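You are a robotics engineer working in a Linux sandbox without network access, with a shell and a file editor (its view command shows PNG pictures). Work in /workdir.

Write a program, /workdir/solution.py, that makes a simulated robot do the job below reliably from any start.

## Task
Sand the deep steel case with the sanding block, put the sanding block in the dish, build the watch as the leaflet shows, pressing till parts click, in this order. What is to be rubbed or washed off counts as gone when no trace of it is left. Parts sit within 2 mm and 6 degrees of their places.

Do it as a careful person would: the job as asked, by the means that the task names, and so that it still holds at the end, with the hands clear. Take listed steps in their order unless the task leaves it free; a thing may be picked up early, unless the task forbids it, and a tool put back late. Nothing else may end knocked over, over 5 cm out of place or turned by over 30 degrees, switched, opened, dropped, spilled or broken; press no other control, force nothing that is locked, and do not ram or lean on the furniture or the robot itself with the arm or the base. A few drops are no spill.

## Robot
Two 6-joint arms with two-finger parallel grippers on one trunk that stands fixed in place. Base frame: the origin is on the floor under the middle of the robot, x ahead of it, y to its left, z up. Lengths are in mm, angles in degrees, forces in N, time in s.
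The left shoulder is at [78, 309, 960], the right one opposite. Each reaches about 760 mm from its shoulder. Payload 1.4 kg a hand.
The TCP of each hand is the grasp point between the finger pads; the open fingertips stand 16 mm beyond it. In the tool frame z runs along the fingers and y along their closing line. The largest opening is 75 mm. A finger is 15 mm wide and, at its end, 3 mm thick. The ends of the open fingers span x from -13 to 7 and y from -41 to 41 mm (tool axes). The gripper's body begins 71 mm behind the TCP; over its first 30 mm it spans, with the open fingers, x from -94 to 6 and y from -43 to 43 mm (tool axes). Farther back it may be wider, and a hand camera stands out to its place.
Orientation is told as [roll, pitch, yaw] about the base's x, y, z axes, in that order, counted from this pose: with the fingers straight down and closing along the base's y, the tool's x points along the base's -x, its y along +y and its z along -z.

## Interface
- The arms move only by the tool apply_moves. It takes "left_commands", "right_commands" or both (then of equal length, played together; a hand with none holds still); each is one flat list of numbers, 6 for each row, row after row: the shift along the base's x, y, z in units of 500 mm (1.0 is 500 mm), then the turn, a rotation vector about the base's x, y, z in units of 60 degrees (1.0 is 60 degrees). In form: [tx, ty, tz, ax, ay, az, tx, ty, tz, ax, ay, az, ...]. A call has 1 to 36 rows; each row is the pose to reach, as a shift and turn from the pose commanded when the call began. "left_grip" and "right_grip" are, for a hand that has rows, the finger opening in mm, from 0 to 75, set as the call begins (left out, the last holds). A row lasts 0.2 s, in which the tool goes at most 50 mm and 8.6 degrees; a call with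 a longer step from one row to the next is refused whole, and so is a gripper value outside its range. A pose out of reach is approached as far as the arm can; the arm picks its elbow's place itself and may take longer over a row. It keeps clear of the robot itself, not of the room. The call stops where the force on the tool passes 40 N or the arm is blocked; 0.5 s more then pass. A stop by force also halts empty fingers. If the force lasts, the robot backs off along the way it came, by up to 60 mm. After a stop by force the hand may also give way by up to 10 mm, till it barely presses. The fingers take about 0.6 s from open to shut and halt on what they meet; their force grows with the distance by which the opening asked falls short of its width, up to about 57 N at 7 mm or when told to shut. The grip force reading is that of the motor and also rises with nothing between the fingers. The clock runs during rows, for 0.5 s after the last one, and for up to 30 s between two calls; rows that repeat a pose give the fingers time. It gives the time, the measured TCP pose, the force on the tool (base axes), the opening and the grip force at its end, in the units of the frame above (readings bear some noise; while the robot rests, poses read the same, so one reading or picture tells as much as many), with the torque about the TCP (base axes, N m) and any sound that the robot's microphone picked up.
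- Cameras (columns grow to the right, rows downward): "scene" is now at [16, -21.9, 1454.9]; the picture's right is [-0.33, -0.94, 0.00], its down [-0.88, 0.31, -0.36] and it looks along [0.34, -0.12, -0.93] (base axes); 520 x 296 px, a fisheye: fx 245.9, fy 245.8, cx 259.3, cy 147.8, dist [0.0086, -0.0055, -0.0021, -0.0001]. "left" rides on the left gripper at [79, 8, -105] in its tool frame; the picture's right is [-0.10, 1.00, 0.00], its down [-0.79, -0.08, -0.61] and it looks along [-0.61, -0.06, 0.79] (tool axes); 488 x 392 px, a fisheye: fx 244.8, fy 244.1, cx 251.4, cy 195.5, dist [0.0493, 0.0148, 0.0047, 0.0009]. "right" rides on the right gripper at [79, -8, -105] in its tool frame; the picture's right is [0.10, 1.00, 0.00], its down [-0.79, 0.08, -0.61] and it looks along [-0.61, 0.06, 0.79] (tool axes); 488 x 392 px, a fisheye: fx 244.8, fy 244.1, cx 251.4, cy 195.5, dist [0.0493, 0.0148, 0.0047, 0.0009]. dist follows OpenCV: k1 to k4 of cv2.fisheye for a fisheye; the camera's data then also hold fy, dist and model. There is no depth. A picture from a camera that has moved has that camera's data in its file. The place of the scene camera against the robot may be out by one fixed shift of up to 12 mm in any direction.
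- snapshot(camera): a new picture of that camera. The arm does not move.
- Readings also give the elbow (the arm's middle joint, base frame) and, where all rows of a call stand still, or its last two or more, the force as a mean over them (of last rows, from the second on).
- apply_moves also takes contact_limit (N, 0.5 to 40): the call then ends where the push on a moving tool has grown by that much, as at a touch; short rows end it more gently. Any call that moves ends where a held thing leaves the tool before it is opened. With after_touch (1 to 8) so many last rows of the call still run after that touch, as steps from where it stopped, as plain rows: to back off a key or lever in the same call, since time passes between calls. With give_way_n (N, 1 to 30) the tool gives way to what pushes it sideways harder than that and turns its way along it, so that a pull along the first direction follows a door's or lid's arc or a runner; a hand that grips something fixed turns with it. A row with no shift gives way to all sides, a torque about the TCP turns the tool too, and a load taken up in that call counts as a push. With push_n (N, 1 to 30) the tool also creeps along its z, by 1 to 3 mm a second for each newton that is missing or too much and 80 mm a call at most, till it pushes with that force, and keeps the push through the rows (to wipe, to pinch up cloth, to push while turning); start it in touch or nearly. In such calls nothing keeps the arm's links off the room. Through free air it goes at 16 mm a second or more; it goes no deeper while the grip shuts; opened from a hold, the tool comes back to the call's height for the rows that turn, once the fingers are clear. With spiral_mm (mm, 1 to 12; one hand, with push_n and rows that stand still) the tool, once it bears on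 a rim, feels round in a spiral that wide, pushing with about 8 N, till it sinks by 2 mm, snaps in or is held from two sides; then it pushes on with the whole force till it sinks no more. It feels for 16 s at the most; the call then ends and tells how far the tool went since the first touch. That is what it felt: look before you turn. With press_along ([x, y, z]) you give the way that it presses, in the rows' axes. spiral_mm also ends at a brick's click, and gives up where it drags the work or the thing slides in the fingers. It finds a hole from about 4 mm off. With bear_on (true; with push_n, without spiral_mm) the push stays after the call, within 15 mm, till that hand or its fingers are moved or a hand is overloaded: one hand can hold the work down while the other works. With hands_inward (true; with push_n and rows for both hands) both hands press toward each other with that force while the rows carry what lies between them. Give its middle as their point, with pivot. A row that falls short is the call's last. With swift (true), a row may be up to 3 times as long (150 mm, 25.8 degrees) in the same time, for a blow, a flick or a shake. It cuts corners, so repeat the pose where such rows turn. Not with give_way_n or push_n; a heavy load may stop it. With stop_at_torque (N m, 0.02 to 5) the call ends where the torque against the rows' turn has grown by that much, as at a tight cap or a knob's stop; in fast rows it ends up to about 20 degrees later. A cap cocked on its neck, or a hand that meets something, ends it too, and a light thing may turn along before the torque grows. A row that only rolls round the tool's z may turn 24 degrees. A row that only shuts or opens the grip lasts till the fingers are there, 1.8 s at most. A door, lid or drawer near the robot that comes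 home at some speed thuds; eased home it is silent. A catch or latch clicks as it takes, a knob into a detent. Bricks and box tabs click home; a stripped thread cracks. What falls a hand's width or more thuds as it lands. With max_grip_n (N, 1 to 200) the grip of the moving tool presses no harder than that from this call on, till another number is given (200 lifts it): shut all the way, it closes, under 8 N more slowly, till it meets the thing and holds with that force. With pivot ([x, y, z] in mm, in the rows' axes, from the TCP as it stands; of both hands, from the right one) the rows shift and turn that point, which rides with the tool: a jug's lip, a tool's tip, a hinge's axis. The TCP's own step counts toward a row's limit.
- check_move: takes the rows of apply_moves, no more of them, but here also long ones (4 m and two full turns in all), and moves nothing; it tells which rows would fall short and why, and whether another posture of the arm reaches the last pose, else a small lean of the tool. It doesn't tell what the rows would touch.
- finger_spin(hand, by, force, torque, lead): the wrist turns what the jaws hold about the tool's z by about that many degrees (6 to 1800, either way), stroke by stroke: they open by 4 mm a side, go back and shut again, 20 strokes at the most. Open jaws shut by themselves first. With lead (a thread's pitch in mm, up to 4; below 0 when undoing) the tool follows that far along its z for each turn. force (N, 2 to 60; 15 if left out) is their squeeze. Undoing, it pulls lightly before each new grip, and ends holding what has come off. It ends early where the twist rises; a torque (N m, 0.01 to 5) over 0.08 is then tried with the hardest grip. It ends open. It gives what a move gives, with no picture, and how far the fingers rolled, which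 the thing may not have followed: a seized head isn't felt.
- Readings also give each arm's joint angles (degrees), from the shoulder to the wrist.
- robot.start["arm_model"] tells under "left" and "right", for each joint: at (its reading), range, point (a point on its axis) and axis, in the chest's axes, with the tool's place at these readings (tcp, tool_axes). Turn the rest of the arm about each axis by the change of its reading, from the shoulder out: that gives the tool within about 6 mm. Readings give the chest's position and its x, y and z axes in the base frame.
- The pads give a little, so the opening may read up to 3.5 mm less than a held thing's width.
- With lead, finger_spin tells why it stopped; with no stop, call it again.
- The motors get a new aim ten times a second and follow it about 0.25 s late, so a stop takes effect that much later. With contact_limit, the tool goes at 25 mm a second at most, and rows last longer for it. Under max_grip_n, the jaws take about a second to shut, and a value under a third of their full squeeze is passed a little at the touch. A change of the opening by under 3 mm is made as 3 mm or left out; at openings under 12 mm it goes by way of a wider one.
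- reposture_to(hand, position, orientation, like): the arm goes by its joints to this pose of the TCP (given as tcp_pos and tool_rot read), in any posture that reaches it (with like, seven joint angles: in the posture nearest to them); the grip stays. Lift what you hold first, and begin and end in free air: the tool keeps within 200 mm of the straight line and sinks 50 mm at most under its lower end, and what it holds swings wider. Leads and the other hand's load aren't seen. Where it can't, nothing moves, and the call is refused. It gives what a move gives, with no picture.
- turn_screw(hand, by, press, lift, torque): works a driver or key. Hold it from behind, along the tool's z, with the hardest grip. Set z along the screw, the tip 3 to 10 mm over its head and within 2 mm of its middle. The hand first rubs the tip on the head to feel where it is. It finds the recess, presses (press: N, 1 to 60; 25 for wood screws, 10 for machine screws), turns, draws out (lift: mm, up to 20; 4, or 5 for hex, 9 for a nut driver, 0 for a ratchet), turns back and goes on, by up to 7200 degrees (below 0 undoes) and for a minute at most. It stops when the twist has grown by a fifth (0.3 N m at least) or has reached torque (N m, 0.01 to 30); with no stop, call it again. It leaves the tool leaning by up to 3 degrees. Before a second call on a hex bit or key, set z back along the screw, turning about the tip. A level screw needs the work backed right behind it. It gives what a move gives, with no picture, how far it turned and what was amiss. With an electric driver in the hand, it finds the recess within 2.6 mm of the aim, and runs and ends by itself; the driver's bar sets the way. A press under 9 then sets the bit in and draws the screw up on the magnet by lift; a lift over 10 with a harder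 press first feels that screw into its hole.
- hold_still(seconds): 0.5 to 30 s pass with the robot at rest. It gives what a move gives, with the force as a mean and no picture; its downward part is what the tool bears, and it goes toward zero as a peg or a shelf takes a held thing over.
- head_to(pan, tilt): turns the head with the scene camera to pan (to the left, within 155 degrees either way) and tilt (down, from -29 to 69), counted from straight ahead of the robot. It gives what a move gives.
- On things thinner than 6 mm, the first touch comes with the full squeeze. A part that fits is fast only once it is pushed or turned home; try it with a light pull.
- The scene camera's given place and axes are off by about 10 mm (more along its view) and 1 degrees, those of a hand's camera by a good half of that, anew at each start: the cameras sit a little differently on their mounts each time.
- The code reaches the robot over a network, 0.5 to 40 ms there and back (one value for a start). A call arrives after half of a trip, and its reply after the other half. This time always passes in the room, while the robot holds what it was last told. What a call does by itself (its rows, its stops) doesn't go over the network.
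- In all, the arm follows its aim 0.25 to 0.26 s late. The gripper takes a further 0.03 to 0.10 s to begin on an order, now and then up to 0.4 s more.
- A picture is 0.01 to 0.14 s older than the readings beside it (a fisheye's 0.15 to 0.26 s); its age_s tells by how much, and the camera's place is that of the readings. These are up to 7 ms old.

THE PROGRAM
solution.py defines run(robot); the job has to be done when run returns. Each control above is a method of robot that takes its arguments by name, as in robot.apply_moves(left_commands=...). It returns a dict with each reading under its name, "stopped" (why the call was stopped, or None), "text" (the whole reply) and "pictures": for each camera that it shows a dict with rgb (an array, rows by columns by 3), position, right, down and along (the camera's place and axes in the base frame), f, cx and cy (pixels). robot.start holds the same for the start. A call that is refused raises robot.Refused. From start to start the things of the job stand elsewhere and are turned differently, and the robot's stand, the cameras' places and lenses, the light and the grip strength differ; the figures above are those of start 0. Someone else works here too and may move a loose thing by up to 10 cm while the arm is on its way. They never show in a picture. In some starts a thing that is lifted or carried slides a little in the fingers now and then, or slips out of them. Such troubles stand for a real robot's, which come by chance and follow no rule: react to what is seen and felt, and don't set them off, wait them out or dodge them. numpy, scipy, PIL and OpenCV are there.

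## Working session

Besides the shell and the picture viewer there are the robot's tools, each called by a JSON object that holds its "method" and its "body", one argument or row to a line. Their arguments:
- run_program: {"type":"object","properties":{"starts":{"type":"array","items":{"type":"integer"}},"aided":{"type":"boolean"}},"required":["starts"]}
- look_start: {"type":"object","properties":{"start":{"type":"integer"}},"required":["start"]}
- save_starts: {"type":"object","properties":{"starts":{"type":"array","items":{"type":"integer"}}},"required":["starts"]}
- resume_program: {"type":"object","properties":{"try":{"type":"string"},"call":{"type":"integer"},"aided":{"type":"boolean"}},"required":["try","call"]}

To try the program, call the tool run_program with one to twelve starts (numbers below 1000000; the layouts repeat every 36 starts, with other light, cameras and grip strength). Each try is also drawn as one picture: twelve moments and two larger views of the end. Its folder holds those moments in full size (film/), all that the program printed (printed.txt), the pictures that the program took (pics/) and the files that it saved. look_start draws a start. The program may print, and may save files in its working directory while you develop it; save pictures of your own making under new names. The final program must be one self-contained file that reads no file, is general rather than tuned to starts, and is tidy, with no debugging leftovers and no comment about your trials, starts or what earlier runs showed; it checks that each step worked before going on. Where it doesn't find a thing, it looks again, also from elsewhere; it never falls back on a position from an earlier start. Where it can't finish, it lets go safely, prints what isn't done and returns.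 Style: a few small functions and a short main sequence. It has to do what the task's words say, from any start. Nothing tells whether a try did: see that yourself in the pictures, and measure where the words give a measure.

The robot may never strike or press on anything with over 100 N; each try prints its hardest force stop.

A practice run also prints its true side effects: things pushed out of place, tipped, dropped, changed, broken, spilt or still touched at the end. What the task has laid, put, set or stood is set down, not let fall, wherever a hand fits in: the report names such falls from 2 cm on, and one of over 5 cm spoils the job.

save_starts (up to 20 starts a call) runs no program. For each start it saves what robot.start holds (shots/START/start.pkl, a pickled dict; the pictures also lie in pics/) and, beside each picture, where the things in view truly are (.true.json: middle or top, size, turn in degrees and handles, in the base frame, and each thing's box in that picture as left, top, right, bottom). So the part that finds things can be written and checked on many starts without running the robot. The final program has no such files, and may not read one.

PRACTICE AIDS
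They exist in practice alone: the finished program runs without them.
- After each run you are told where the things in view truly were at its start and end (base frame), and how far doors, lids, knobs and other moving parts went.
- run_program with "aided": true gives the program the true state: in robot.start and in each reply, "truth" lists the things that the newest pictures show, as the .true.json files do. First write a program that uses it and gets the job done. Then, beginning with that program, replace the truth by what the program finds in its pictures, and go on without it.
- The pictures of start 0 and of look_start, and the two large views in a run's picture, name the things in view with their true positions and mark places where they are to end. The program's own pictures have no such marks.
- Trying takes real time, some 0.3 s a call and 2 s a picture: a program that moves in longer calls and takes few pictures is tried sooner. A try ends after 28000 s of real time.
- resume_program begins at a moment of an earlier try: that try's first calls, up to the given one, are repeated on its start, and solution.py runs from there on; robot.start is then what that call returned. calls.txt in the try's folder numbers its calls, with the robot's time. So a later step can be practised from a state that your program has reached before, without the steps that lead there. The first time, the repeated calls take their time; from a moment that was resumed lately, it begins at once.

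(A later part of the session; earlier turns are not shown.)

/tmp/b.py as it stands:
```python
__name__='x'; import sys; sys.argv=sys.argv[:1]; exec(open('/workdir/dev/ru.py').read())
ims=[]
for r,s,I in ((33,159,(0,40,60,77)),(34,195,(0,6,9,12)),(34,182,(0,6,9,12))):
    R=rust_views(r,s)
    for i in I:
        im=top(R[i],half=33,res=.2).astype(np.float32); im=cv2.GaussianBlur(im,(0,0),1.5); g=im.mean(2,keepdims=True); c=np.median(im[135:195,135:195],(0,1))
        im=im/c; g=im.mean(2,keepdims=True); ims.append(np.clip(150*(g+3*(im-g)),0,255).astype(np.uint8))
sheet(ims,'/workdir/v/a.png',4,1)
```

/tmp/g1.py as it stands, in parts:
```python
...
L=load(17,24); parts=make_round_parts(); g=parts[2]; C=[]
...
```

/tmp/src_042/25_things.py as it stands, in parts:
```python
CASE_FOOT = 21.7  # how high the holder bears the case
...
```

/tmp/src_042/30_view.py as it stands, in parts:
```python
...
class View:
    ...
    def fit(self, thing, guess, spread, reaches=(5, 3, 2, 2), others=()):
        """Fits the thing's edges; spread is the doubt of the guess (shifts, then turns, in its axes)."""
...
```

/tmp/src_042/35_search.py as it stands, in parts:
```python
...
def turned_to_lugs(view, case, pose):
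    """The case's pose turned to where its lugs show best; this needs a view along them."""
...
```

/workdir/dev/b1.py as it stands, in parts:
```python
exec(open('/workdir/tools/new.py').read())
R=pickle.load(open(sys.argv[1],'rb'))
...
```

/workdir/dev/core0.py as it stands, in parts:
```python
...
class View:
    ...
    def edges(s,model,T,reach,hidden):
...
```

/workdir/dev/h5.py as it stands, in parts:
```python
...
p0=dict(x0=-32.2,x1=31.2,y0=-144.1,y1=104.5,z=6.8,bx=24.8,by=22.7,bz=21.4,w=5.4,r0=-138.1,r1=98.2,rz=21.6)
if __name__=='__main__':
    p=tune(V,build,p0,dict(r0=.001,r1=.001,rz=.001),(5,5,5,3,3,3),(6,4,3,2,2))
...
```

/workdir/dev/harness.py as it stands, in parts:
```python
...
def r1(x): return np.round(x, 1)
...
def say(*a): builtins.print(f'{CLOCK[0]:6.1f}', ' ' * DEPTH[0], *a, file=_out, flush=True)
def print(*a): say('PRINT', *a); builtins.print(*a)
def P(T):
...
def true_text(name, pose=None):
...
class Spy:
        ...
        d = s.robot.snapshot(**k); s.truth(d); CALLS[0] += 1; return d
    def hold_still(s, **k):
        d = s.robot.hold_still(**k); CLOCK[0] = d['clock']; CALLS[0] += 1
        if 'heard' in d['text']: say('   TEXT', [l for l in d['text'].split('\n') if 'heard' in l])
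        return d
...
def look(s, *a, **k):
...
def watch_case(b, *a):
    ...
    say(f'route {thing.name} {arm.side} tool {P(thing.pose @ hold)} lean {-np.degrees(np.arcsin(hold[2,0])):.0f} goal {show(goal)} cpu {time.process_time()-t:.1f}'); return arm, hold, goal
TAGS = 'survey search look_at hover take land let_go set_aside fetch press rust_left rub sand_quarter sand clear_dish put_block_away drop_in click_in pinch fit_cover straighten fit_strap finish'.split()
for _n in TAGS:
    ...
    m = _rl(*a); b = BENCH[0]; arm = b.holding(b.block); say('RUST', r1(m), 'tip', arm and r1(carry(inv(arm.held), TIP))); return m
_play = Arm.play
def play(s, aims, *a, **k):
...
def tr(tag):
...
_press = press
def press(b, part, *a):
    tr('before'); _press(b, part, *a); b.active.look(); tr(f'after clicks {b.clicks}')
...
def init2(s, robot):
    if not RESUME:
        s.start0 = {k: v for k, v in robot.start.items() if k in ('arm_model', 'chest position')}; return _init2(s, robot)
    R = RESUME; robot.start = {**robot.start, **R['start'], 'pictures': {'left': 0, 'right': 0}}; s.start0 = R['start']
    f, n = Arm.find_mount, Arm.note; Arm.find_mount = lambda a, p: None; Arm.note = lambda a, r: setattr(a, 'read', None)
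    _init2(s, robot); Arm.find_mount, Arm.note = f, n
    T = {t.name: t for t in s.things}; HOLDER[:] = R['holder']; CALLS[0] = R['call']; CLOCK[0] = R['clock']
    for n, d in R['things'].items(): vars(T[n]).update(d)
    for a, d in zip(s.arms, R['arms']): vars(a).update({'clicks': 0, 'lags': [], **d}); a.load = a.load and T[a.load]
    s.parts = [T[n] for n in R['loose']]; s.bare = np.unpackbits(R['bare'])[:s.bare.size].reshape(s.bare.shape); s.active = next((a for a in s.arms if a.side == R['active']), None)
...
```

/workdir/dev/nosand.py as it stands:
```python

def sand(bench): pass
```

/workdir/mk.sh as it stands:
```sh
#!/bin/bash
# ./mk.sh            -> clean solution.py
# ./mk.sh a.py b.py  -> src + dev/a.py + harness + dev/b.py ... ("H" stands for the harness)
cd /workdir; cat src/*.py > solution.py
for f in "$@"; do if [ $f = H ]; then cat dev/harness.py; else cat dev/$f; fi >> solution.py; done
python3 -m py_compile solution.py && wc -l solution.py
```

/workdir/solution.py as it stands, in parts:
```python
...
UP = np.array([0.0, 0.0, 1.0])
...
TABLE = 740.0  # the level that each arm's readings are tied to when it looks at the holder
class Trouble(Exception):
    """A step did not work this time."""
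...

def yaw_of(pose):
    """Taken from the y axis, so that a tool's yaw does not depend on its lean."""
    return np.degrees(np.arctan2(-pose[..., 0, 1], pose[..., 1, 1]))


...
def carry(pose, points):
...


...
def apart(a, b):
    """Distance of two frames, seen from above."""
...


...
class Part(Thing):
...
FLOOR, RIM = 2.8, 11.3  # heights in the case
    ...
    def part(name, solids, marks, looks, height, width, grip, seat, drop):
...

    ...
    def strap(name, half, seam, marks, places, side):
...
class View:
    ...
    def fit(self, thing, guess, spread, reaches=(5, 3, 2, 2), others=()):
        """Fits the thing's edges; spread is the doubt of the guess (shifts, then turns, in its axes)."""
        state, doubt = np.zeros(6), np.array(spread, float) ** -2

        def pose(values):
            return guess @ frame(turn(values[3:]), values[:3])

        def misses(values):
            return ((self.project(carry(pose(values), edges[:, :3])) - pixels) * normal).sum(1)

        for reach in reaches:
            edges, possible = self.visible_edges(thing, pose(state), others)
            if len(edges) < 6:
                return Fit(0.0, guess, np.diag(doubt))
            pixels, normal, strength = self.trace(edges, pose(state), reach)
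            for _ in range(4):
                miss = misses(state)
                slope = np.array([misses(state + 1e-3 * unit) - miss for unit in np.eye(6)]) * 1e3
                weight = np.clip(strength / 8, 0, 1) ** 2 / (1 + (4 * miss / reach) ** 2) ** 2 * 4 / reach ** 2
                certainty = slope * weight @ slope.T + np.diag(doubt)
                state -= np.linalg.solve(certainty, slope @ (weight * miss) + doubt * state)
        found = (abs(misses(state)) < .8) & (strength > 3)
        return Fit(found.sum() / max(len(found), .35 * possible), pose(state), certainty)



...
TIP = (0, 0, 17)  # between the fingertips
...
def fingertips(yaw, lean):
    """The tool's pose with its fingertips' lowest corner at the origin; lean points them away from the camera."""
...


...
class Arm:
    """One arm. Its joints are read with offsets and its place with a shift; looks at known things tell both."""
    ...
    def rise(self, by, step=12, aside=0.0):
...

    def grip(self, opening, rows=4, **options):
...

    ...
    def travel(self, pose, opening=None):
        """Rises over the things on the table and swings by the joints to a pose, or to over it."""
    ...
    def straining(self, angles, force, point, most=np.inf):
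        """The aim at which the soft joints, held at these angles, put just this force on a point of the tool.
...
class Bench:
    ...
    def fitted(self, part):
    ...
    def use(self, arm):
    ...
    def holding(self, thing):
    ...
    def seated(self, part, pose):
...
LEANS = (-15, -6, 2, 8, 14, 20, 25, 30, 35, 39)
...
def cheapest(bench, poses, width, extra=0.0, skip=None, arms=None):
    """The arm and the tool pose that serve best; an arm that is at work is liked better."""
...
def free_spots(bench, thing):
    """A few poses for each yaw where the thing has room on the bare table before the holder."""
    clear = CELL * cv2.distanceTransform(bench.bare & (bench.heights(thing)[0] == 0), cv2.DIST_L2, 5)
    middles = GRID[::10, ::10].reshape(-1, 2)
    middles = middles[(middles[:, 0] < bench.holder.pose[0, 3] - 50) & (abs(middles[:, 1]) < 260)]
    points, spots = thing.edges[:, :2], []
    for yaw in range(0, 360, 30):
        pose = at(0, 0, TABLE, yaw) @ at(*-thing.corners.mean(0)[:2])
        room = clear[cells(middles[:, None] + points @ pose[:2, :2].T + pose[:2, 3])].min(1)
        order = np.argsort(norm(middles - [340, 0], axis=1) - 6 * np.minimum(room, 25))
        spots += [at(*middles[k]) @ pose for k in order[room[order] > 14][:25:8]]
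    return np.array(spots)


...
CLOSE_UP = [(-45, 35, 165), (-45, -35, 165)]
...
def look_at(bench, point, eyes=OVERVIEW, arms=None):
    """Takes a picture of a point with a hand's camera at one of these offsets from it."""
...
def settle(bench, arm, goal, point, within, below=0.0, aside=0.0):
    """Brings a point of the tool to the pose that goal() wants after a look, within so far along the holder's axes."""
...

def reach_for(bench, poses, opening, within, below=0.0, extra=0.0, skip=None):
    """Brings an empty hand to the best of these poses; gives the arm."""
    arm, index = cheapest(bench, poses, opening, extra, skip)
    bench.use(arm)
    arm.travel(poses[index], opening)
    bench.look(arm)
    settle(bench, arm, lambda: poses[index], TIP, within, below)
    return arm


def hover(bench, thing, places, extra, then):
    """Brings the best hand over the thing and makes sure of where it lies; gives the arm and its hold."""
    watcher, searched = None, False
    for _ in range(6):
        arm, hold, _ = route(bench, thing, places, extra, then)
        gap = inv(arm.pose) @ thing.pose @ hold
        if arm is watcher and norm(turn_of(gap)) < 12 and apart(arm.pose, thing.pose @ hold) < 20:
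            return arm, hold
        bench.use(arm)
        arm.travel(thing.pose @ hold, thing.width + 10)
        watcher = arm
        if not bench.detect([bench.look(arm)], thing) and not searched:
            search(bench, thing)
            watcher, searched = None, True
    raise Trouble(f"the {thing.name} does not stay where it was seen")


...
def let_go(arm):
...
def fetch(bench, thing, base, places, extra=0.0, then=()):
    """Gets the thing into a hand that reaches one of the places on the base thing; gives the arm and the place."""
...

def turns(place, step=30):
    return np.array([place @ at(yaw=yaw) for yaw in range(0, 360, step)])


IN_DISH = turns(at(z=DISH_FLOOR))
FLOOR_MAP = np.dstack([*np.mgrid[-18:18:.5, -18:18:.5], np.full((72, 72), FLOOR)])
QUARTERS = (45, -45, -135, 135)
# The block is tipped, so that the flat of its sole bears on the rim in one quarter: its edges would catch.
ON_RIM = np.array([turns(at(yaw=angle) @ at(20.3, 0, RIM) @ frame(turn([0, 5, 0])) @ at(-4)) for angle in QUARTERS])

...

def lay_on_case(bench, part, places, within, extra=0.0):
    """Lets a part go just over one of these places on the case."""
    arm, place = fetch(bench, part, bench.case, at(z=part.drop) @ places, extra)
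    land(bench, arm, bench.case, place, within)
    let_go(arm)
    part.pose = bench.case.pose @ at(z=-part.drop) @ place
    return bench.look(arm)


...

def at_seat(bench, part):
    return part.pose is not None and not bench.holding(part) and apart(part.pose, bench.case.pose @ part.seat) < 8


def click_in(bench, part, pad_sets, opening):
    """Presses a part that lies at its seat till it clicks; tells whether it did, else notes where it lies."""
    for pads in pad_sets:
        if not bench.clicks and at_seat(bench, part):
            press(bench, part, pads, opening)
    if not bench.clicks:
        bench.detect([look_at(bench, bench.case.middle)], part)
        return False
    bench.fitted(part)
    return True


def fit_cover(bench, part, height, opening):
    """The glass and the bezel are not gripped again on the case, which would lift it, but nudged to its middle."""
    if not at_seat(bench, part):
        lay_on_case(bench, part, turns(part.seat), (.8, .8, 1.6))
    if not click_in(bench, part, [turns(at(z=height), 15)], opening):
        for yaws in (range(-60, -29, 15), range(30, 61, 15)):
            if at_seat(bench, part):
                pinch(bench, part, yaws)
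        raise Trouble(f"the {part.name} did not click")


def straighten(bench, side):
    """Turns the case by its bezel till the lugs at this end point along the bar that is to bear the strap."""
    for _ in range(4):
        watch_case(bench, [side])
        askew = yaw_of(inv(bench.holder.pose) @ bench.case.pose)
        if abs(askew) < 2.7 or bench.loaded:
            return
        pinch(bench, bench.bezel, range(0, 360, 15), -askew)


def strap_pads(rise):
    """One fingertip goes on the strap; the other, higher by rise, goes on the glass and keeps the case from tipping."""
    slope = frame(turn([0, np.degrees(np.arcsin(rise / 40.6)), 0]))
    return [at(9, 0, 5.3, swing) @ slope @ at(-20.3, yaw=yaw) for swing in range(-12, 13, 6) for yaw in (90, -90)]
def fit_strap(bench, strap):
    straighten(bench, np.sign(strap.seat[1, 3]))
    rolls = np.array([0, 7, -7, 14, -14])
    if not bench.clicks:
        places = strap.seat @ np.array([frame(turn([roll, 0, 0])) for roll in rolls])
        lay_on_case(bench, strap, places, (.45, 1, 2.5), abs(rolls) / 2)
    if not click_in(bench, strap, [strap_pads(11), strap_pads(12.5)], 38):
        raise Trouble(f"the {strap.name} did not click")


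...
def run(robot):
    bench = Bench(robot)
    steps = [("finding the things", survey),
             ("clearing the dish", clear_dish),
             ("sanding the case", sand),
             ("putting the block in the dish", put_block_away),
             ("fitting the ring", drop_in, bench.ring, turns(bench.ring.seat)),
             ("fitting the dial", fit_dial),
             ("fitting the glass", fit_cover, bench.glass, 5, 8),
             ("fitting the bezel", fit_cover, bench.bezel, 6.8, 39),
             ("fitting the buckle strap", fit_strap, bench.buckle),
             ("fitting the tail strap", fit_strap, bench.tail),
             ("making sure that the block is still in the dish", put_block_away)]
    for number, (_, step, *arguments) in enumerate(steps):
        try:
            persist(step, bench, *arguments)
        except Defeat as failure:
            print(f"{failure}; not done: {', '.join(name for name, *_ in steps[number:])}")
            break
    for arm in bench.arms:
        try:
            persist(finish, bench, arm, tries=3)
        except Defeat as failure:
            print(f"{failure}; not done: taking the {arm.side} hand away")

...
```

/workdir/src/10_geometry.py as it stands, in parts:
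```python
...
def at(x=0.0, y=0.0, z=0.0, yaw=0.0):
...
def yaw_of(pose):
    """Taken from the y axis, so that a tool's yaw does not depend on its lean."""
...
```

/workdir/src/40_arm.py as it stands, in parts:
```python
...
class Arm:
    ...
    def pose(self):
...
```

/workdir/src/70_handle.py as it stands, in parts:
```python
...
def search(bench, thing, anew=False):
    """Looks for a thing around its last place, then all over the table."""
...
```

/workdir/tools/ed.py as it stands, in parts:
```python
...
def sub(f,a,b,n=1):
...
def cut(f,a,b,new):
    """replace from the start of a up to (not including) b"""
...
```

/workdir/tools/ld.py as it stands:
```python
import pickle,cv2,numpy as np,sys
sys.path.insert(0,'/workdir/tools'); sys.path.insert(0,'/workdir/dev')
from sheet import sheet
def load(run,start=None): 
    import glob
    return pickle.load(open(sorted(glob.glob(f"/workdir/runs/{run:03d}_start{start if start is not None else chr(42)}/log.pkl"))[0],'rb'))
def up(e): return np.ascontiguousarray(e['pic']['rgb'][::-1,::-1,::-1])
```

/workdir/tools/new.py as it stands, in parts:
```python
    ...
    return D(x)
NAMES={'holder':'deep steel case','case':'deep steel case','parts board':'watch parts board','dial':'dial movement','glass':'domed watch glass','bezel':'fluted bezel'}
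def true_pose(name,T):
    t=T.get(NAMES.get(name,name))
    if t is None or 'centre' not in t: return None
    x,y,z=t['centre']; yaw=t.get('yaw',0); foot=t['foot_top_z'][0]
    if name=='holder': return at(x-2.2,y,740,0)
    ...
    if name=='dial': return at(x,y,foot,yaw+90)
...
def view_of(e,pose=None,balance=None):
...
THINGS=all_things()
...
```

```bash
cd /workdir && cat > dev/y1.py <<'E'
# collect watch_case views
exec(open('/workdir/tools/new.py').read())
import re
out=[]
for f in sorted(glob.glob('runs/04[12]_*/log.txt')+glob.glob('runs/03[0-9]_*/log.txt')):
    lines=open(f).read().split('\n'); idx=[int(re.search(r'look #(\d+)',a)[1]) for a,b in zip(lines,lines[1:]) if '   case (' in b and 'look #' in a]
    if not idx: continue
    try: L=pickle.load(open(f.replace('txt','pkl'),'rb'))
    except Exception: continue
    for i in idx:
        e=L[i]
        if 'deep steel case' not in e['truth'] or e['things']['holder'] is None: continue
        e={k:v for k,v in e.items() if k!='fits'}; e['name']=f[5:-8].replace('start','')+f'#{i}'; out.append(e)
    del L
print(len(out)); pickle.dump(out,open('dev/yviews.pkl','wb'))
E
python3 dev/y1.py
cat > dev/y2.py <<'E'
exec(open('/workdir/tools/new.py').read())
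E=pickle.load(open('/workdir/dev/yviews.pkl','rb')); holder,case=THINGS['holder'],THINGS['case']
def prep(e):
    v=view_of(e); H=e['things']['holder']; oth=[]
    for n,p in e['things'].items():
        if p is not None and n not in ('holder','shelf'): t=THINGS[n]; t.pose=p; oth.append(t)
    q,p,_=v.fit(holder,H,(3,3,3,1,1,1),(5,3,2,2),oth); v.pose=H@inv(p)@v.pose; v.q=q; v.H=H
    t=e['truth']['deep steel case']; v.yaw=t['yaw']+90; v.name=e['name']; v.eye=v.pose[:3,3]-H[:3,3]
    b=e['truth'].get('fluted bezel'); v.bez=bool(b and np.hypot(*np.subtract(b['centre'],t['centre'])[:2])<8 and b['foot_top_z'][0]<775)
    return v
V=[prep(e) for e in E if abs(e['truth']['deep steel case']['tilt'])<2]
if __name__=='__main__':
  for v in V:
    y=yaw_of(turned_to_lugs(v,case,v.H@at(z=CASE_FOOT)))
    print(f"{v.name} {np.round(v.eye).astype(int)} {'B'*v.bez}{'L'*bool(v.e['load'])} {v.yaw:.0f} e{y-v.yaw:.1f}",end=' | ')
E
python3 dev/y2.py
```

```text
419
032_1#22 [  4 -76 176]  0 e-0.0 | 032_1#61 [ -8  78 178] B 2 e0.5 | 032_1#64 [-10  79 178] B -1 e-1.5 | 032_1#75 [  8 -77 176] B -1 e1.5 | 032_10#16 [  5 -74 185]  0 e-0.0 | 032_10#63 [-41  72 183] B 1 e1.0 | 032_10#66 [-41  72 183] B -2 e0.0 | 032_10#93 [-43  95 180] B -2 e0.0 | 032_10#99 [-42  98 181] B -2 e0.0 | 032_10#130 [-43  71 187] B -2 e0.5 | 032_10#157 [-44  71 188] B -2 e0.0 | 032_10#188 [-44  71 187] B -2 e0.5 | 032_2#21 [-38 110 186]  0 e-0.0 | 032_6#16 [ -2  75 181]  0 e-0.0 | 032_9#17 [  7  80 190]  0 e-0.0 | 032_9#57 [ 14  77 189] B -1 e1.0 | 032_9#58 [ 12  77 191] B -1 e1.0 | 032_9#59 [ 10  75 192] B -1 e0.5 | 032_9#60 [ 10  75 192] B -1 e0.5 | 032_9#61 [ 10  75 192] B -1 e0.5 | 032_9#62 [ 10  75 192] B -1 e0.5 | 033_146#12 [-36 103 189] L 0 e-0.0 | 033_146#20 [-34 103 189] L 6 e0.5 | 033_146#24 [-33 101 188]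 L 7 e0.0 | 033_146#27 [-34 102 183] L 6 e0.5 | 033_146#31 [-34 100 184] L 6 e0.5 | 033_146#35 [-33 100 183] L 7 e0.0 | 033_146#39 [-33  98 188] L 7 e0.0 | 033_146#42 [-35  99 184] L 7 e0.0 | 033_146#45 [-32  99 185] L 5 e1.5 | 033_150#11 [-44 -98 181] L 0 e0.5 | 033_150#19 [ -41 -100  175] L 8 e0.0 | 033_150#23 [-42 -99 177] L 8 e0.0 | 033_150#27 [-42 -99 177] L 8 e0.0 | 033_150#31 [ -42 -100  177] L 8 e-0.5 | 033_150#34 [ -41 -100  175] L 8 e0.0 | 033_150#38 [-42 -99 178] L 8 e0.0 | 033_150#42 [ -57 -127  178] L 7 e0.5 | 033_150#46 [-42 -98 175] L 8 e0.0 | 033_150#50 [ -58 -127  176] L 7 e0.5 | 033_150#53 [-42 -98 175] L 7 e0.0 | 033_150#56 [-41 -99 177] L 7 e0.0 | 033_150#60 [ -57 -128  176] L 7 e0.0 | 033_150#65 [-41 -99 176] L 7 e0.0 | 033_150#73 [ -57 -128  176] L 7 e0.0 | 033_150#76 [-41 -99 177] L 6 e-0.5 | 033_150#79 [ -41 -100  177] L 6 e0.0 | 033_150#82 [ -42 -100  175] L 7 e0.5 | 033_150#86 [ -57 -126  177] L 7 e0.0 | 033_150#92 [ -57 -127  177] L 7 e0.0 | 033_150#96 [ -57 -128  176] L 8 e0.0 | 033_150#99 [-41 -98 177] L 8 e-0.5 | 033_150#103 [ -57 -127  176] L 7 e0.0 | 033_150#106 [-40 -98 177] L 6 e0.5 | 033_150#110 [ -56 -127  178] L 8 e0.0 | 033_150#113 [-42 -98 177] L 7 e0.0 | 033_150#116 [-43 -99 176] L 7 e0.5 | 033_150#124 [ -58 -127  178] L 7 e0.5 | 033_150#127 [ -58 -127  178] L 7 e0.0 | 033_150#132 [ -59 -126  178] L 7 e-0.5 | 033_150#135 [ -58 -127  179] L 7 e-0.5 | 033_150#138 [-42 -98 179] L 7 e0.0 | 033_150#142 [ -57 -128  178] L 8 e0.0 | 033_150#145 [-42 -98 179] L 7 e-0.5 | 033_150#149 [ -58 -128  178] L 7 e0.0 | 033_150#152 [-42 -98 181] L 7 e0.0 | 033_150#159 [ -58 -127  179] L 7 e0.5 | 033_150#162 [ -57 -127  179] L 7 e0.5 | 033_150#165 [ -59 -126  179] L 6 e0.5 | 033_150#168 [-42 -98 179] L 7 e0.0 | 033_150#176 [ -58 -127  179] L 7 e-0.5 |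 033_150#180 [ -58 -127  179] L 7 e0.0 | 033_150#183 [ -59 -126  180] L 8 e0.0 | 033_150#186 [-43 -97 179] L 8 e-0.5 | 033_150#190 [ -59 -126  179] L 7 e0.5 | 033_150#193 [ -58 -126  180] L 8 e0.0 | 033_150#196 [-42 -98 180] L 7 e-0.5 | 033_150#200 [ -59 -127  181] L 8 e-0.5 | 033_150#203 [ -58 -126  181] L 8 e-0.5 | 033_150#206 [-43 -97 179] L 7 e0.5 | 033_150#210 [ -59 -127  180] L 7 e0.0 | 033_150#213 [ -60 -126  181] L 7 e0.0 | 033_150#217 [ -58 -126  179] L 7 e0.0 | 033_150#225 [ -59 -126  182] L 7 e-0.5 | 033_150#228 [ -60 -126  180] L 8 e-0.5 | 033_150#231 [ -58 -127  181] L 8 e0.0 | 033_150#234 [ -58 -127  180] L 8 e0.0 | 033_150#237 [ -59 -127  179] L 8 e-0.5 | 033_150#240 [ -59 -128  181] L 7 e0.5 | 033_150#245 [ -58 -127  181] L 8 e-0.5 | 033_150#249 [ -58 -129  180] L 8 e0.0 | 033_150#252 [ -57 -129  180] L 7 e0.0 | 033_150#256 [ -59 -127  180] L 8 e-0.5 | 033_150#259 [ -58 -129  181] L 7 e0.0 | 033_150#262 [ -57 -129  180] L 7 e0.5 | 033_150#265 [ -57 -129  180] L 7 e0.5 | 033_150#273 [ -57 -129  181] L 8 e0.0 | 033_150#276 [ -57 -129  182] L 8 e-0.5 | 033_150#279 [ -57 -128  180] L 8 e-0.5 | 033_150#282 [ -57 -128  180] L 8 e0.0 | 033_150#285 [ -57 -128  181] L 7 e0.5 | 033_150#288 [ -58 -129  180] L 7 e0.5 | 033_150#291 [ -57 -128  180] L 7 e0.0 | 033_150#294 [ -57 -128  182] L 8 e-0.5 | 033_150#297 [ -56 -127  180] L 7 e0.5 | 033_150#300 [ -56 -127  183] L 8 e0.0 | 033_150#303 [ -57 -128  180] L 7 e0.5 | 033_150#306 [ -58 -127  179] L 8 e0.0 | 033_159#11 [-41 -97 184] L 0 e0.5 | 033_159#19 [-37 -99 179] L 8 e-0.5 | 033_159#24 [-38 -99 177] L 7 e0.5 | 033_159#27 [-39 -98 179] L 8 e-0.5 | 033_159#31 [-39 -99 177] L 7 e0.0 | 033_159#35 [-38 -99 178] L 8 e-0.5 | 033_159#38 [-39 -99 178] L 7 e0.5 | 033_159#41 [-38 -99 178] L 7 e0.5 | 033_159#44 [ -39 -100  176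] L 8 e-0.5 | 033_159#47 [-38 -97 182] L 7 e0.0 | 033_159#50 [-36 -96 184] L 6 e0.0 | 033_159#53 [-36 -97 184] L 7 e0.0 | 033_159#56 [-36 -97 181] L 5 e-0.5 | 033_159#59 [-37 -98 181] L 6 e-0.5 | 033_159#68 [-36 -98 182] L 5 e0.0 | 033_159#72 [-37 -99 180] L 6 e0.5 | 033_159#75 [-36 -99 179] L 6 e-0.5 | 033_159#78 [-37 -99 180] L 5 e-0.5 | 033_159#81 [-38 -99 182] L 7 e0.0 | 033_159#84 [-37 -98 181] L 8 e-0.5 | 033_159#87 [-37 -99 183] L 7 e0.0 | 033_159#90 [-37 -99 180] L 5 e0.0 | 033_159#93 [-37 -99 183] L 5 e0.0 | 033_159#96 [ -37 -100  179] L 5 e0.0 | 033_159#99 [ -37 -100  181] L 6 e-0.5 | 033_159#102 [-38 -99 180] L 7 e0.5 | 033_159#105 [-37 -99 180] L 7 e-0.5 | 033_159#112 [-38 -99 179] L 6 e-0.5 | 033_159#115 [-38 -99 180] L 6 e0.0 | 033_159#118 [ -37 -100  184] L 6 e-0.5 | 033_159#121 [ -37 -100  182] L 7 e0.5 | 033_159#124 [ -37 -100  181] L 7 e0.5 | 033_159#128 [ -38 -101  179] L 8 e-0.5 | 033_159#131 [ -38 -100  180] L 8 e-0.5 | 033_159#134 [-38 -99 184] L 7 e0.5 | 033_159#137 [-39 -99 183] L 7 e0.0 | 033_159#141 [ -38 -101  179] L 7 e0.5 | 033_159#144 [ -38 -100  181] L 7 e-0.5 | 033_159#148 [ -37 -100  183] L 7 e0.0 | 033_159#153 [ -38 -101  178] L 8 e-0.5 | 033_159#161 [ -39 -102  179] L 7 e0.5 | 033_159#165 [ -38 -101  182] L 7 e0.5 | 033_159#168 [ -39 -101  181] L 7 e0.0 | 033_159#171 [ -37 -101  183] L 8 e-0.5 | 033_159#175 [ -38 -102  184] L 6 e0.0 | 033_159#178 [ -38 -102  182] L 7 e0.0 | 033_159#181 [ -39 -102  182] L 7 e-0.5 | 033_159#184 [ -39 -102  183] L 8 e-0.5 | 033_159#188 [-39 -97 178] L 8 e-0.5 | 033_159#192 [-38 -97 176] L 7 e0.5 | 033_159#195 [-37 -99 183] L 4 e0.0 | 033_159#199 [-39 -98 177] L 8 e-0.5 | 033_159#202 [-39 -96 178] L 8 e-0.5 | 033_159#210 [-40 -96 179] L 6 e0.5 | 033_159#213 [-38 -97 179] L 8 e-0.5 | 033_159#216 [-40 -96 176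] L 8 e-0.5 | 033_159#220 [-40 -99 177] L 8 e-0.5 | 033_159#224 [-40 -98 179] L 8 e-0.5 | 033_159#228 [-40 -97 180] L 8 e-0.5 | 033_159#232 [-40 -97 178] L 8 e-0.5 | 033_159#235 [-40 -98 177] L 8 e-0.5 | 033_159#239 [-40 -97 180] L 8 e-0.5 | 033_159#243 [-40 -98 179] L 8 e-0.5 | 033_159#247 [-40 -97 181] L 7 e0.5 | 033_159#251 [-41 -98 177] L 8 e-0.5 | 033_159#254 [-37 -98 183] L 6 e-0.5 | 033_159#262 [-35 -99 186] L 6 e-1.0 | 033_159#266 [-36 -98 186] L 4 e0.0 | 033_159#270 [-36 -98 187] L 4 e0.0 | 033_159#274 [-34 -99 187] L 5 e0.0 | 033_159#278 [-38 -99 180] L 8 e-0.5 | 033_159#282 [-38 -99 179] L 8 e-0.5 | 033_159#285 [-38 -98 181] L 8 e-0.5 | 033_159#289 [-38 -99 178] L 8 e-0.5 | 033_159#292 [-38 -99 177] L 8 e-0.5 | 033_159#295 [-38 -98 178] L 8 e-0.5 | 033_159#299 [-38 -99 180] L 8 e-0.5 | 033_159#302 [-39 -98 177] L 8 e-0.5 | 033_168#13 [ -58 -129  185] L 0 e0.5 | 033_168#34 [ -56 -131  177] L 8 e0.0 | 033_168#38 [ -55 -130  182] L 7 e0.0 | 033_168#41 [ -56 -131  179] L 5 e0.0 | 033_168#44 [ -56 -130  178] L 8 e0.0 | 033_168#48 [ -56 -130  179] L 8 e0.0 | 033_168#51 [ -57 -130  178] L 8 e0.0 | 033_168#55 [ -56 -131  180] L 8 e0.0 | 033_168#59 [ -56 -131  178] L 7 e0.5 | 033_168#63 [ -57 -130  181] L 7 e0.5 | 033_168#68 [ -57 -131  179] L 7 e1.0 | 033_168#71 [ -56 -130  180] L 7 e0.5 | 033_168#74 [ -56 -130  179] L 7 e-0.5 | 033_168#77 [ -57 -130  180] L 7 e0.5 | 033_168#87 [ -55 -130  179] L 8 e0.0 | 033_168#90 [ -56 -130  180] L 8 e0.0 | 033_168#94 [ -56 -129  177] L 7 e1.0 | 033_168#98 [ -56 -129  178] L 7 e0.5 | 033_168#104 [ -57 -130  180] L 7 e1.0 | 033_168#108 [ -52 -131  178] L 8 e-0.5 | 033_168#111 [ -52 -129  180] L 7 e1.0 | 033_168#163 [  4  74 178]  5 e0.5 | 033_168#189 [  5  73 179] B 6 e0.0 | 033_168#192 [  4  73 178] B 0 e1.5 | 033_168#205 [ -4 -71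 180] B 1 e-1.0 | 034_182#11 [-41  94 181] L 0 e-0.0 | 034_182#16 [-41  93 182] L 1 e0.5 | 034_182#20 [-41  93 179] L -1 e0.5 | 034_182#25 [-41  92 181] L 2 e0.0 | 034_182#29 [-40  95 181] L -1 e-0.5 | 034_182#33 [-41  95 180] L 0 e-0.5 | 034_182#37 [-40  94 182] L -1 e0.0 | 034_182#41 [-41  95 180] L -1 e0.5 | 034_182#45 [-41  94 180] L -3 e-0.5 | 034_182#49 [-40  94 181] L 0 e-0.0 | 034_182#53 [-41  93 179] L 1 e0.0 | 034_182#57 [-40  94 179] L 1 e-0.5 | 034_182#61 [-42  93 177] L -2 e0.5 | 034_186#11 [  5  73 184] L 0 e-0.0 | 034_186#15 [  5  74 183] L 2 e2.5 | 034_186#19 [  5  74 184] L 2 e1.0 | 034_186#23 [  3  74 183] L -6 e0.5 | 034_186#27 [  5  74 182] L -1 e0.0 | 034_186#31 [  6  75 184] L 6 e0.5 | 034_186#35 [  6  74 185] L 7 e0.5 | 034_186#39 [  7  75 184] L -6 e1.5 | 034_186#44 [  6  74 183] L -3 e0.5 | 034_186#48 [  6  74 183] L -1 e2.0 | 034_186#52 [  6  76 182] L 7 e0.5 | 034_186#56 [  7  75 184] L -5 e1.0 | 034_186#60 [  6  75 183] L -1 e0.0 | 034_195#12 [  3  81 185] L 0 e-0.0 | 034_195#16 [  5  85 184] L 5 e0.0 | 034_195#20 [  4  83 185] L 7 e0.5 | 034_195#24 [  4  82 186] L -1 e1.5 | 034_195#28 [  5  85 184] L -4 e-0.5 | 034_195#32 [  4  84 185] L -1 e0.5 | 034_195#36 [  5  84 186] L 8 e-0.5 | 034_195#40 [  4  83 186] L -1 e1.0 | 034_195#44 [  4  85 186] L 2 e0.0 | 034_195#48 [  5  83 184] L 7 e0.0 | 034_195#52 [  4  84 185] L 3 e0.0 | 034_195#57 [  5  83 187] L 3 e0.5 | 034_195#61 [  4  82 187] L 5 e0.0 | 034_204#11 [  9  81 189] L 0 e-0.0 | 034_204#16 [ 10  87 189] L -6 e-0.5 | 034_204#20 [ 10  86 188] L 5 e0.0 | 034_204#24 [  9  87 190] L 1 e0.0 | 034_204#28 [ 10  88 188] L 7 e0.0 | 034_204#32 [  9  89 186] L 3 e-1.0 | 034_204#36 [  9  88 189] L 7 e0.5 | 034_204#40 [ 10  88 189] L -1 e-0.5 | 034_204#44 [ 10  89 188] L 7 e0.5 | 034_204#48 [ 10  89 188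] L 3 e-2.0 | 034_204#52 [ 10  88 188] L 4 e0.0 | 034_204#56 [  9  88 189] L -4 e-0.5 | 034_204#60 [ 11  88 189] L 8 e-0.5 | 035_220#11 [  3 -77 184] L 0 e-0.0 | 035_220#14 [  3 -80 182] L 3 e2.0 | 035_220#17 [  4 -79 179] L 4 e-1.0 | 035_222#11 [ -47 -103  194] L 0 e0.5 | 035_222#15 [ -46 -101  188] L 3 e3.0 | 035_222#18 [ -46 -101  189] L -2 e0.5 | 035_222#21 [ -46 -102  192] L 8 e-0.5 | 035_222#24 [ -46 -104  189] L -6 e-0.0 | 035_222#27 [ -47 -102  191] L 2 e1.5 | 035_222#30 [ -48 -102  193] L 1 e1.0 | 035_222#40 [  9  83 191]  1 e0.5 | 035_226#12 [ 13 -73 182] L 0 e-0.0 | 035_226#15 [ 17 -76 180] L -6 e0.5 | 035_226#18 [ 15 -75 178] L 1 e1.0 | 035_226#21 [ 15 -75 178] L -5 e0.0 | 035_226#25 [ 15 -75 180] L 1 e0.5 | 035_226#29 [ 15 -72 181] L -4 e0.0 | 035_226#56 [ 14 -74 179]  -4 e0.0 | 035_226#91 [-47  74 182] B -4 e0.5 | 035_226#94 [-48  74 180] B -1 e0.0 | 035_226#101 [-49  74 184] B -1 e0.0 | 035_226#112 [ 16 -77 181] B -4 e-0.5 | 035_239#17 [ 10 -76 186] L 0 e-0.0 | 035_239#21 [-18 -83 183] L 2 e0.5 | 035_239#25 [-17 -83 185] L 2 e-1.5 | 035_239#28 [-17 -85 185] L 5 e-0.5 | 035_239#31 [-17 -84 184] L -6 e-0.0 | 035_249#12 [-17 -77 181] L 0 e0.5 | 035_249#16 [-15 -76 182] L -3 e-0.0 | 035_249#19 [-16 -77 180] L 4 e-0.5 | 035_249#23 [-17 -76 180] L -4 e0.0 | 035_249#26 [-16 -76 182] L -3 e-0.0 | 035_249#29 [-16 -78 178] L 4 e-0.5 | 035_249#40 [  0  79 180]  4 e0.5 | 036_195#11 [ -37 -103  182] L 0 e0.5 | 036_195#14 [ -35 -104  180] L 8 e-0.5 | 036_195#18 [ -34 -103  182] L 8 e-0.5 | 036_195#21 [ -33 -104  182] L 0 e0.5 | 036_195#26 [ -34 -104  179] L 6 e0.0 | 036_195#30 [ -34 -104  183] L 1 e0.5 | 036_195#33 [ -35 -103  181] L -7 e0.0 | 036_204#12 [ -58 -124  194] L 0 e0.5 | 036_204#15 [ -56 -126  187] L -3 e1.0 | 036_204#19 [ -55 -126  186] L -4 e0.5 | 036_204#23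 [ -56 -126  185] L -3 e0.5 | 036_204#27 [ -55 -125  186] L -4 e0.5 | 036_204#30 [ -56 -126  187] L -4 e0.5 | 036_204#39 [ -56 -124  188] L -4 e1.5 | 036_226#11 [ 12 -72 181] L 0 e-0.0 | 036_226#15 [ 14 -75 179] L 3 e1.0 | 036_226#18 [ 15 -76 178] L -7 e-0.5 | 036_226#21 [ 16 -78 178] L 1 e-0.5 | 036_226#25 [ 14 -75 176] L 5 e1.0 | 036_226#28 [ 16 -77 180] L 1 e-0.5 | 036_226#32 [ 14 -75 180] L 4 e1.0 | 036_249#12 [-16 -76 181] L 0 e0.5 | 036_249#15 [-17 -76 179] L -2 e0.0 | 036_249#18 [-16 -77 180] L -6 e-0.0 | 036_249#21 [-16 -77 179] L -7 e0.0 | 036_249#24 [-16 -77 180] L -6 e-0.5 | 036_249#27 [-16 -77 180] L -7 e0.0 | 036_249#30 [-16 -77 183] L -6 e-0.5 | 037_182#11 [-40  94 183] L 0 e-0.0 | 037_182#16 [-40  90 180] L -5 e-0.5 | 037_182#20 [-43  92 182] L -2 e0.5 | 037_182#23 [-43  94 182] L 7 e0.0 | 037_182#26 [-42  92 184] L 7 e0.5 | 037_182#30 [-40  93 184] L -3 e-0.5 | 037_182#37 [-42  95 177] L -8 e0.5 | 037_204#12 [ -57 -125  190] L 0 e0.5 | 037_204#19 [ -56 -124  186] L 8 e-20.0 | 037_226#12 [ 13 -72 182] L 0 e-0.0 | 037_226#16 [ 14 -74 179] L 1 e0.5 | 037_226#20 [ 14 -75 180] L 2 e-0.5 | 037_226#24 [ 14 -74 179] L 0 e0.5 | 037_226#28 [ 15 -73 180] L 6 e0.0 | 037_226#37 [ 14 -75 181] L 0 e-0.0 | 037_226#41 [ 15 -75 177] L 7 e0.5 | 037_226#46 [ 17 -72 176] L -3 e0.5 | 037_249#12 [-16 -75 180] L 0 e-0.0 | 039_182#11 [-41  94 181] L 0 e-0.0 | 039_182#15 [-39  92 181] L 5 e1.0 | 039_182#24 [ -54 -127  179] L -6 e0.5 | 039_182#27 [ -55 -129  182] L 7 e0.0 | 039_182#30 [ -40 -100  180] L -8 e0.5 | 039_182#33 [ -54 -130  180] L -2 e0.5 | 039_182#36 [ -54 -129  180] L -6 e1.0 | 039_182#39 [ -54 -129  183] L 7 e0.5 | 039_182#42 [ -56 -127  181] L -8 e0.5 | 039_226#12 [ 13 -73 181] L 0 e-0.0 | 039_226#21 [ 17 -74 180] L 4 e-0.5 | 039_226#24 [ 16 -74 177] L 5 e0.5 | 039_226#27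 [ 16 -77 180] L 4 e1.5 | 039_226#30 [ 17 -75 181] L -7 e-0.5 | 039_226#33 [ 17 -74 178] L 4 e0.0 | 039_226#36 [ 16 -73 178] L 5 e1.5 | 039_226#39 [ 16 -77 182] L 4 e1.5 | 039_226#42 [ 17 -76 182] L -6 e-0.0 | 039_249#12 [-16 -77 179] L 0 e-0.0 | 039_249#21 [ -1  73 180] L -5 e-2.0 | 039_249#25 [  0  78 181] L 3 e-2.0 | 039_249#28 [  1  77 182] L 8 e0.0 | 039_249#31 [ -2  81 184] L -5 e-1.5 | 039_249#35 [ -2  76 180] L -5 e-2.0 | 039_249#38 [ -1  78 182] L 2 e-2.0 | 039_249#41 [ -1  78 183] L 8 e0.0 | 039_249#44 [ -1  80 184] L -4 e-2.0 | 041_253#28 [-36 101 180] L -2 e-1.5 | 041_253#46 [-36 102 180] L -5 e-1.0 | 041_253#62 [ 15 -86 187]  -6 e0.5 | 041_253#92 [-14  81 188] B -6 e-0.0 | 041_253#104 [ 14 -83 187] B -5 e-0.5 | 041_253#108 [ 14 -86 185] B 4 e0.0 | 041_260#27 [ 10 -76 186] L 1 e0.5 | 041_260#51 [  9 -75 189] L 7 e0.0 | 041_260#62 [  9 -76 190]  7 e0.0 | 041_284#28 [  4 -80 186] L 4 e-1.5 | 041_284#45 [  6 -80 185] L -2 e-0.5 | 041_284#55 [  7 -81 187]  -2 e0.0 | 041_284#92 [ -8  78 182] B -3 e0.5 | 041_284#104 [  7 -75 172] B 8 e0.0 | 041_284#109 [  3 -82 185] B 1 e-2.0 | 041_284#112 [  4 -81 184] B 5 e0.0 | 041_284#115 [  5 -82 187] B 1 e2.0 | 042_291#24 [-51 116 171]  0 e-0.0 | 042_291#50 [-51 119 176] B -5 e1.5 | 042_293#22 [  9  75 178]  0 e-0.0 | 042_293#50 [ 11  76 177] B -1 e0.5 | 042_293#52 [ 10  72 180] B -1 e0.5 | 042_293#53 [  9  71 184] B -1 e0.5 | 042_293#60 [-39  83 196] B -1 e0.0 | 042_293#68 [-41  80 196] B -1 e0.5 | 042_293#76 [-40  79 196] B -1 e0.5 | 042_293#82 [-42  80 198] B -1 e0.5 | 042_293#94 [  1 -80 196] B -1 e0.0 | 042_306#24 [  4 -74 174]  0 e0.5 | 042_306#51 [-36  72 174] B 0 e1.0 | 042_306#68 [ -2 -68 165] B 0 e-0.5 | 042_307#30 [ -54 -129  187]  0 e0.5 | 042_307#79 [-46  66 177] B -2 e-1.5 | 042_307#82 [-37  73 191] B 2 e-1.5 |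 042_307#95 [ -52 -134  193] B 1 e0.5 | 042_311#28 [  1  66 172]  -2 e-1.0 | 042_311#57 [  4  66 171] B -2 e0.0 | 042_311#68 [-33 -66 173] B -2 e1.0 | 042_311#71 [-34 -68 170] B 0 e1.5 | 042_322#22 [ 12 -89 190]  0 e-0.0 | 042_322#27 [ 10 -86 193]  0 e-0.0 | 042_322#51 [ 11 -90 189]  0 e-0.0 | 042_322#61 [ 10 -90 191]  0 e1.0 | 042_322#66 [ 14 -91 191]  2 e0.0 | 042_322#71 [ 12 -91 192]  1 e-1.0 | 042_322#77 [ 14 -90 187]  -3 e-0.0 | 
```

```bash
cd /workdir
python3 - <<'P'
exec(open('tools/ed.py').read())
sub('60','''    points, spots = thing.edges[:, :2], []
''','''    points, spots, arm = thing.edges[:, :2], [], bench.holding(thing)
    stilts = max(-carry(inv(arm.held), TIP)[2], 0) if arm else 0  # the fingers may reach below it
''')
sub('60','pose = at(0, 0, TABLE, yaw) @','pose = at(0, 0, TABLE + stilts, yaw) @')
cut('70','def press(',None,'''def reach_seat(bench, part, pads, opening, within, below=0.0):
    """Brings empty fingertips to one of these frames on a part's seat; gives the arm."""
    poses = np.array([bench.case.pose @ part.seat @ pad @ fingertips(0, lean) for pad in pads for lean in LEANS])
    arm, index = cheapest(bench, poses, opening, skip=part)
    bench.use(arm)
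    arm.travel(poses[index], opening)
    bench.look(arm)
    settle(bench, arm, lambda: poses[index], TIP, within, below)
    return arm


def press(bench, part, pads, opening):
    """Presses a part into its seat, harder and harder."""
    arm = reach_seat(bench, part, pads, opening, (1.8, 1.8, 3.5), -.8)
    touch, point = arm.aim, carry(inv(arm.pose) @ bench.case.pose, part.seat[:3, 3])
    for force, step in ((5, 8), (11, 8), (17, 8), (23, 20), (31, 45), (39, 45)):
        free = arm.play([arm.straining(arm.angles, -force * UP, point)] * 2, step)
        if bench.clicks or not free:
            break
    if free:
        arm.play([touch], 10)
    arm.rise(25)


def twist(bench, arm, angle):
    """Turns the hand round the case's axis."""
    axis = arm.aim @ inv(arm.pose) @ bench.case.pose
    arm.play([axis @ at(yaw=share * angle) @ inv(axis) @ arm.aim for share in (.25, .5, .75, 1, 1)])


def pinch(bench, part, yaws, angle=0.0):
    """Closes the fingers lightly round the top of the case, which centres the part on it, and turns it by an angle."""
    arm = reach_seat(bench, part, [at(z=-.5, yaw=yaw) for yaw in yaws], 56, (1.4, 1.4, 2))
    arm.grip(0, max_grip_n=8)
    if angle:
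        arm.rise(-2)
        twist(bench, arm, angle)
    arm.grip(56)
    arm.rise(25)


def sweep(bench, part, yaws):
    """Closes the fingers just over the rim of the case, which pushes in a part that hangs there."""
    arm = reach_seat(bench, part, [at(z=RIM - FLOOR, yaw=yaw) for yaw in yaws], 52, (1.2, 1.2, 1.2))
    for _ in range(4):
        arm.grip(34, max_grip_n=5)
        too_low = arm.width > 38
        arm.grip(52)
        if not too_low:
            break
        arm.rise(1)
    arm.rise(25)


def spin_dial(bench, angle):
    """Turns the dial in the case with the fingertips on its face."""
    arm = reach_seat(bench, bench.dial, turns(at(z=6.4)), 20, (1.5, 1.5, 3), -1.5)
    arm.play([arm.straining(arm.angles, -3 * UP, TIP)] * 2, 4)
    twist(bench, arm, angle)
    arm.play([arm.read])
    arm.rise(25, 6)
''')
cut('70','def reach_for(','def hover(','')
sub('80','''def turns(place, step=30):
    return np.array([place @ at(yaw=yaw) for yaw in range(0, 360, step)])


''','')
sub('10','''def yaw_of(pose):''','''def turns(place, step=30):
    return np.array([place @ at(yaw=yaw) for yaw in range(0, 360, step)])


def yaw_of(pose):''')
cut('80','def lay_on_case(','def click_in(','''def at_seat(bench, part):
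    return part.pose is not None and not bench.holding(part) and apart(part.pose, bench.case.pose @ part.seat) < 8


def lay_on_case(bench, part, places, within, extra=0.0):
    """Lets a part go just over one of these places on the case."""
    arm, place = fetch(bench, part, bench.case, at(z=part.drop) @ places, extra)
    land(bench, arm, bench.case, place, within)
    let_go(arm)
    part.pose = bench.case.pose @ at(z=-part.drop) @ place
    bench.look(arm)


def seen_seated(bench, part):
    return any(part in look_at(bench, part.middle, [eye]).things and bench.seated(part, part.pose) for eye in CLOSE_UP)


def drop_in(bench, part, places):
    """The ring and the dial lie loose on the floor of the case."""
    if not at_seat(bench, part):
        lay_on_case(bench, part, places, (.9, .9, 2.5))
    for yaws in (*CROSSWISE, None):
        if seen_seated(bench, part):
            return
        if yaws and at_seat(bench, part):
            sweep(bench, part, yaws)
    search(bench, part, anew=True)
    raise Trouble(f"the {part.name} is not in its seat")


def fit_ring(bench):
    drop_in(bench, bench.ring, turns(bench.ring.seat))
    bench.fitted(bench.ring)


def fit_dial(bench):
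    """Twelve o'clock goes toward the lugs, however the case is turned."""
    dial = bench.dial
    if not bench.holding(dial):
        watch_case(bench)
    drop_in(bench, dial, dial.seat[None])
    watch_case(bench)
    askew = yaw_of(inv(bench.case.pose) @ dial.pose)
    if abs(askew) > 3.2:
        spin_dial(bench, -askew)
        raise Trouble("the dial was askew")
    bench.fitted(dial)


''')
sub('80','for yaws in (range(-60, -29, 15), range(30, 61, 15)):','for yaws in CROSSWISE:')
sub('80','QUARTERS = (45, -45, -135, 135)\n','QUARTERS = (45, -45, -135, 135)\nCROSSWISE = range(-60, -29, 15), range(30, 61, 15)\n')
sub('80','drop_in, bench.ring, turns(bench.ring.seat))','fit_ring)')
sub('80','''    for _ in range(4):
        watch_case(bench, [side])
        askew = yaw_of(inv(bench.holder.pose) @ bench.case.pose)
        if abs(askew) < 2.7 or bench.loaded:
            return
''','''    for _ in range(4):
        watch_case(bench, [side])
        askew = yaw_of(inv(bench.holder.pose) @ bench.case.pose)
        if abs(askew) < 2.7:
            return
''')
sub('80','''    straighten(bench, np.sign(strap.seat[1, 3]))
''','''    if not bench.holding(strap):
        straighten(bench, np.sign(strap.seat[1, 3]))
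''')
s=open('dev/harness.py').read()
s=s.replace("    def hold_still(s, **k):","    def reposture_to(s, **k):\n        CALLS[0] += 1; t = CLOCK[0]\n        try: d = s.robot.reposture_to(**k)\n        except s.Refused as e: say('   TEXT regain refused', e); raise\n        CLOCK[0] = d['clock']; say('   regain', r1(np.subtract(d[k['hand'] + '_tcp_pos'], k['position'])), r1(d['clock'] - t)); return d\n    def hold_still(s, **k):")
s=s.replace("click_in pinch","click_in pinch sweep spin_dial fit_dial")
s=s.replace("{'clicks': 0, 'lags': [], **d}","{'clicks': 0, 'lags': [], 'adrift': True, **d}")
s=s.replace("_play = Arm.play","_grip = Arm.grip\ndef grip(s, w, *a, **k):\n    p = s.read; _grip(s, w, *a, **k); say('  grip', r1(w), '->', s.width, 'drift', r1((s.read - p)[:3, 3]))\nArm.grip = grip\n_play = Arm.play")
open('dev/harness.py','w').write(s)
P
cat > dev/x_dial.py <<'E'

# experiment: spoil the landing of ring / dial
_land0 = land; SPOIL = {'movement ring': at(5, 0, 0, 0), 'dial': at(2.5, 2.5, 0, 12)}
def land(bench, arm, base, place, *a):
    if base is bench.case and arm.load.name in SPOIL: place = SPOIL.pop(arm.load.name) @ place
    return _land0(bench, arm, base, place, *a)
_ss = seen_seated
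def seen_seated(b, part):
    r = _ss(b, part); say('SEATED', r, P(part.pose), true_text(part.name, part.pose)); tr('now'); return r
E
./mk.sh nosand.py H x_dial.py; ./rs 42 306 5 6; echo "CLOCK_LIMIT=900" >> solution.py
```

```text
1845 solution.py
try 042_start306 call 69
```

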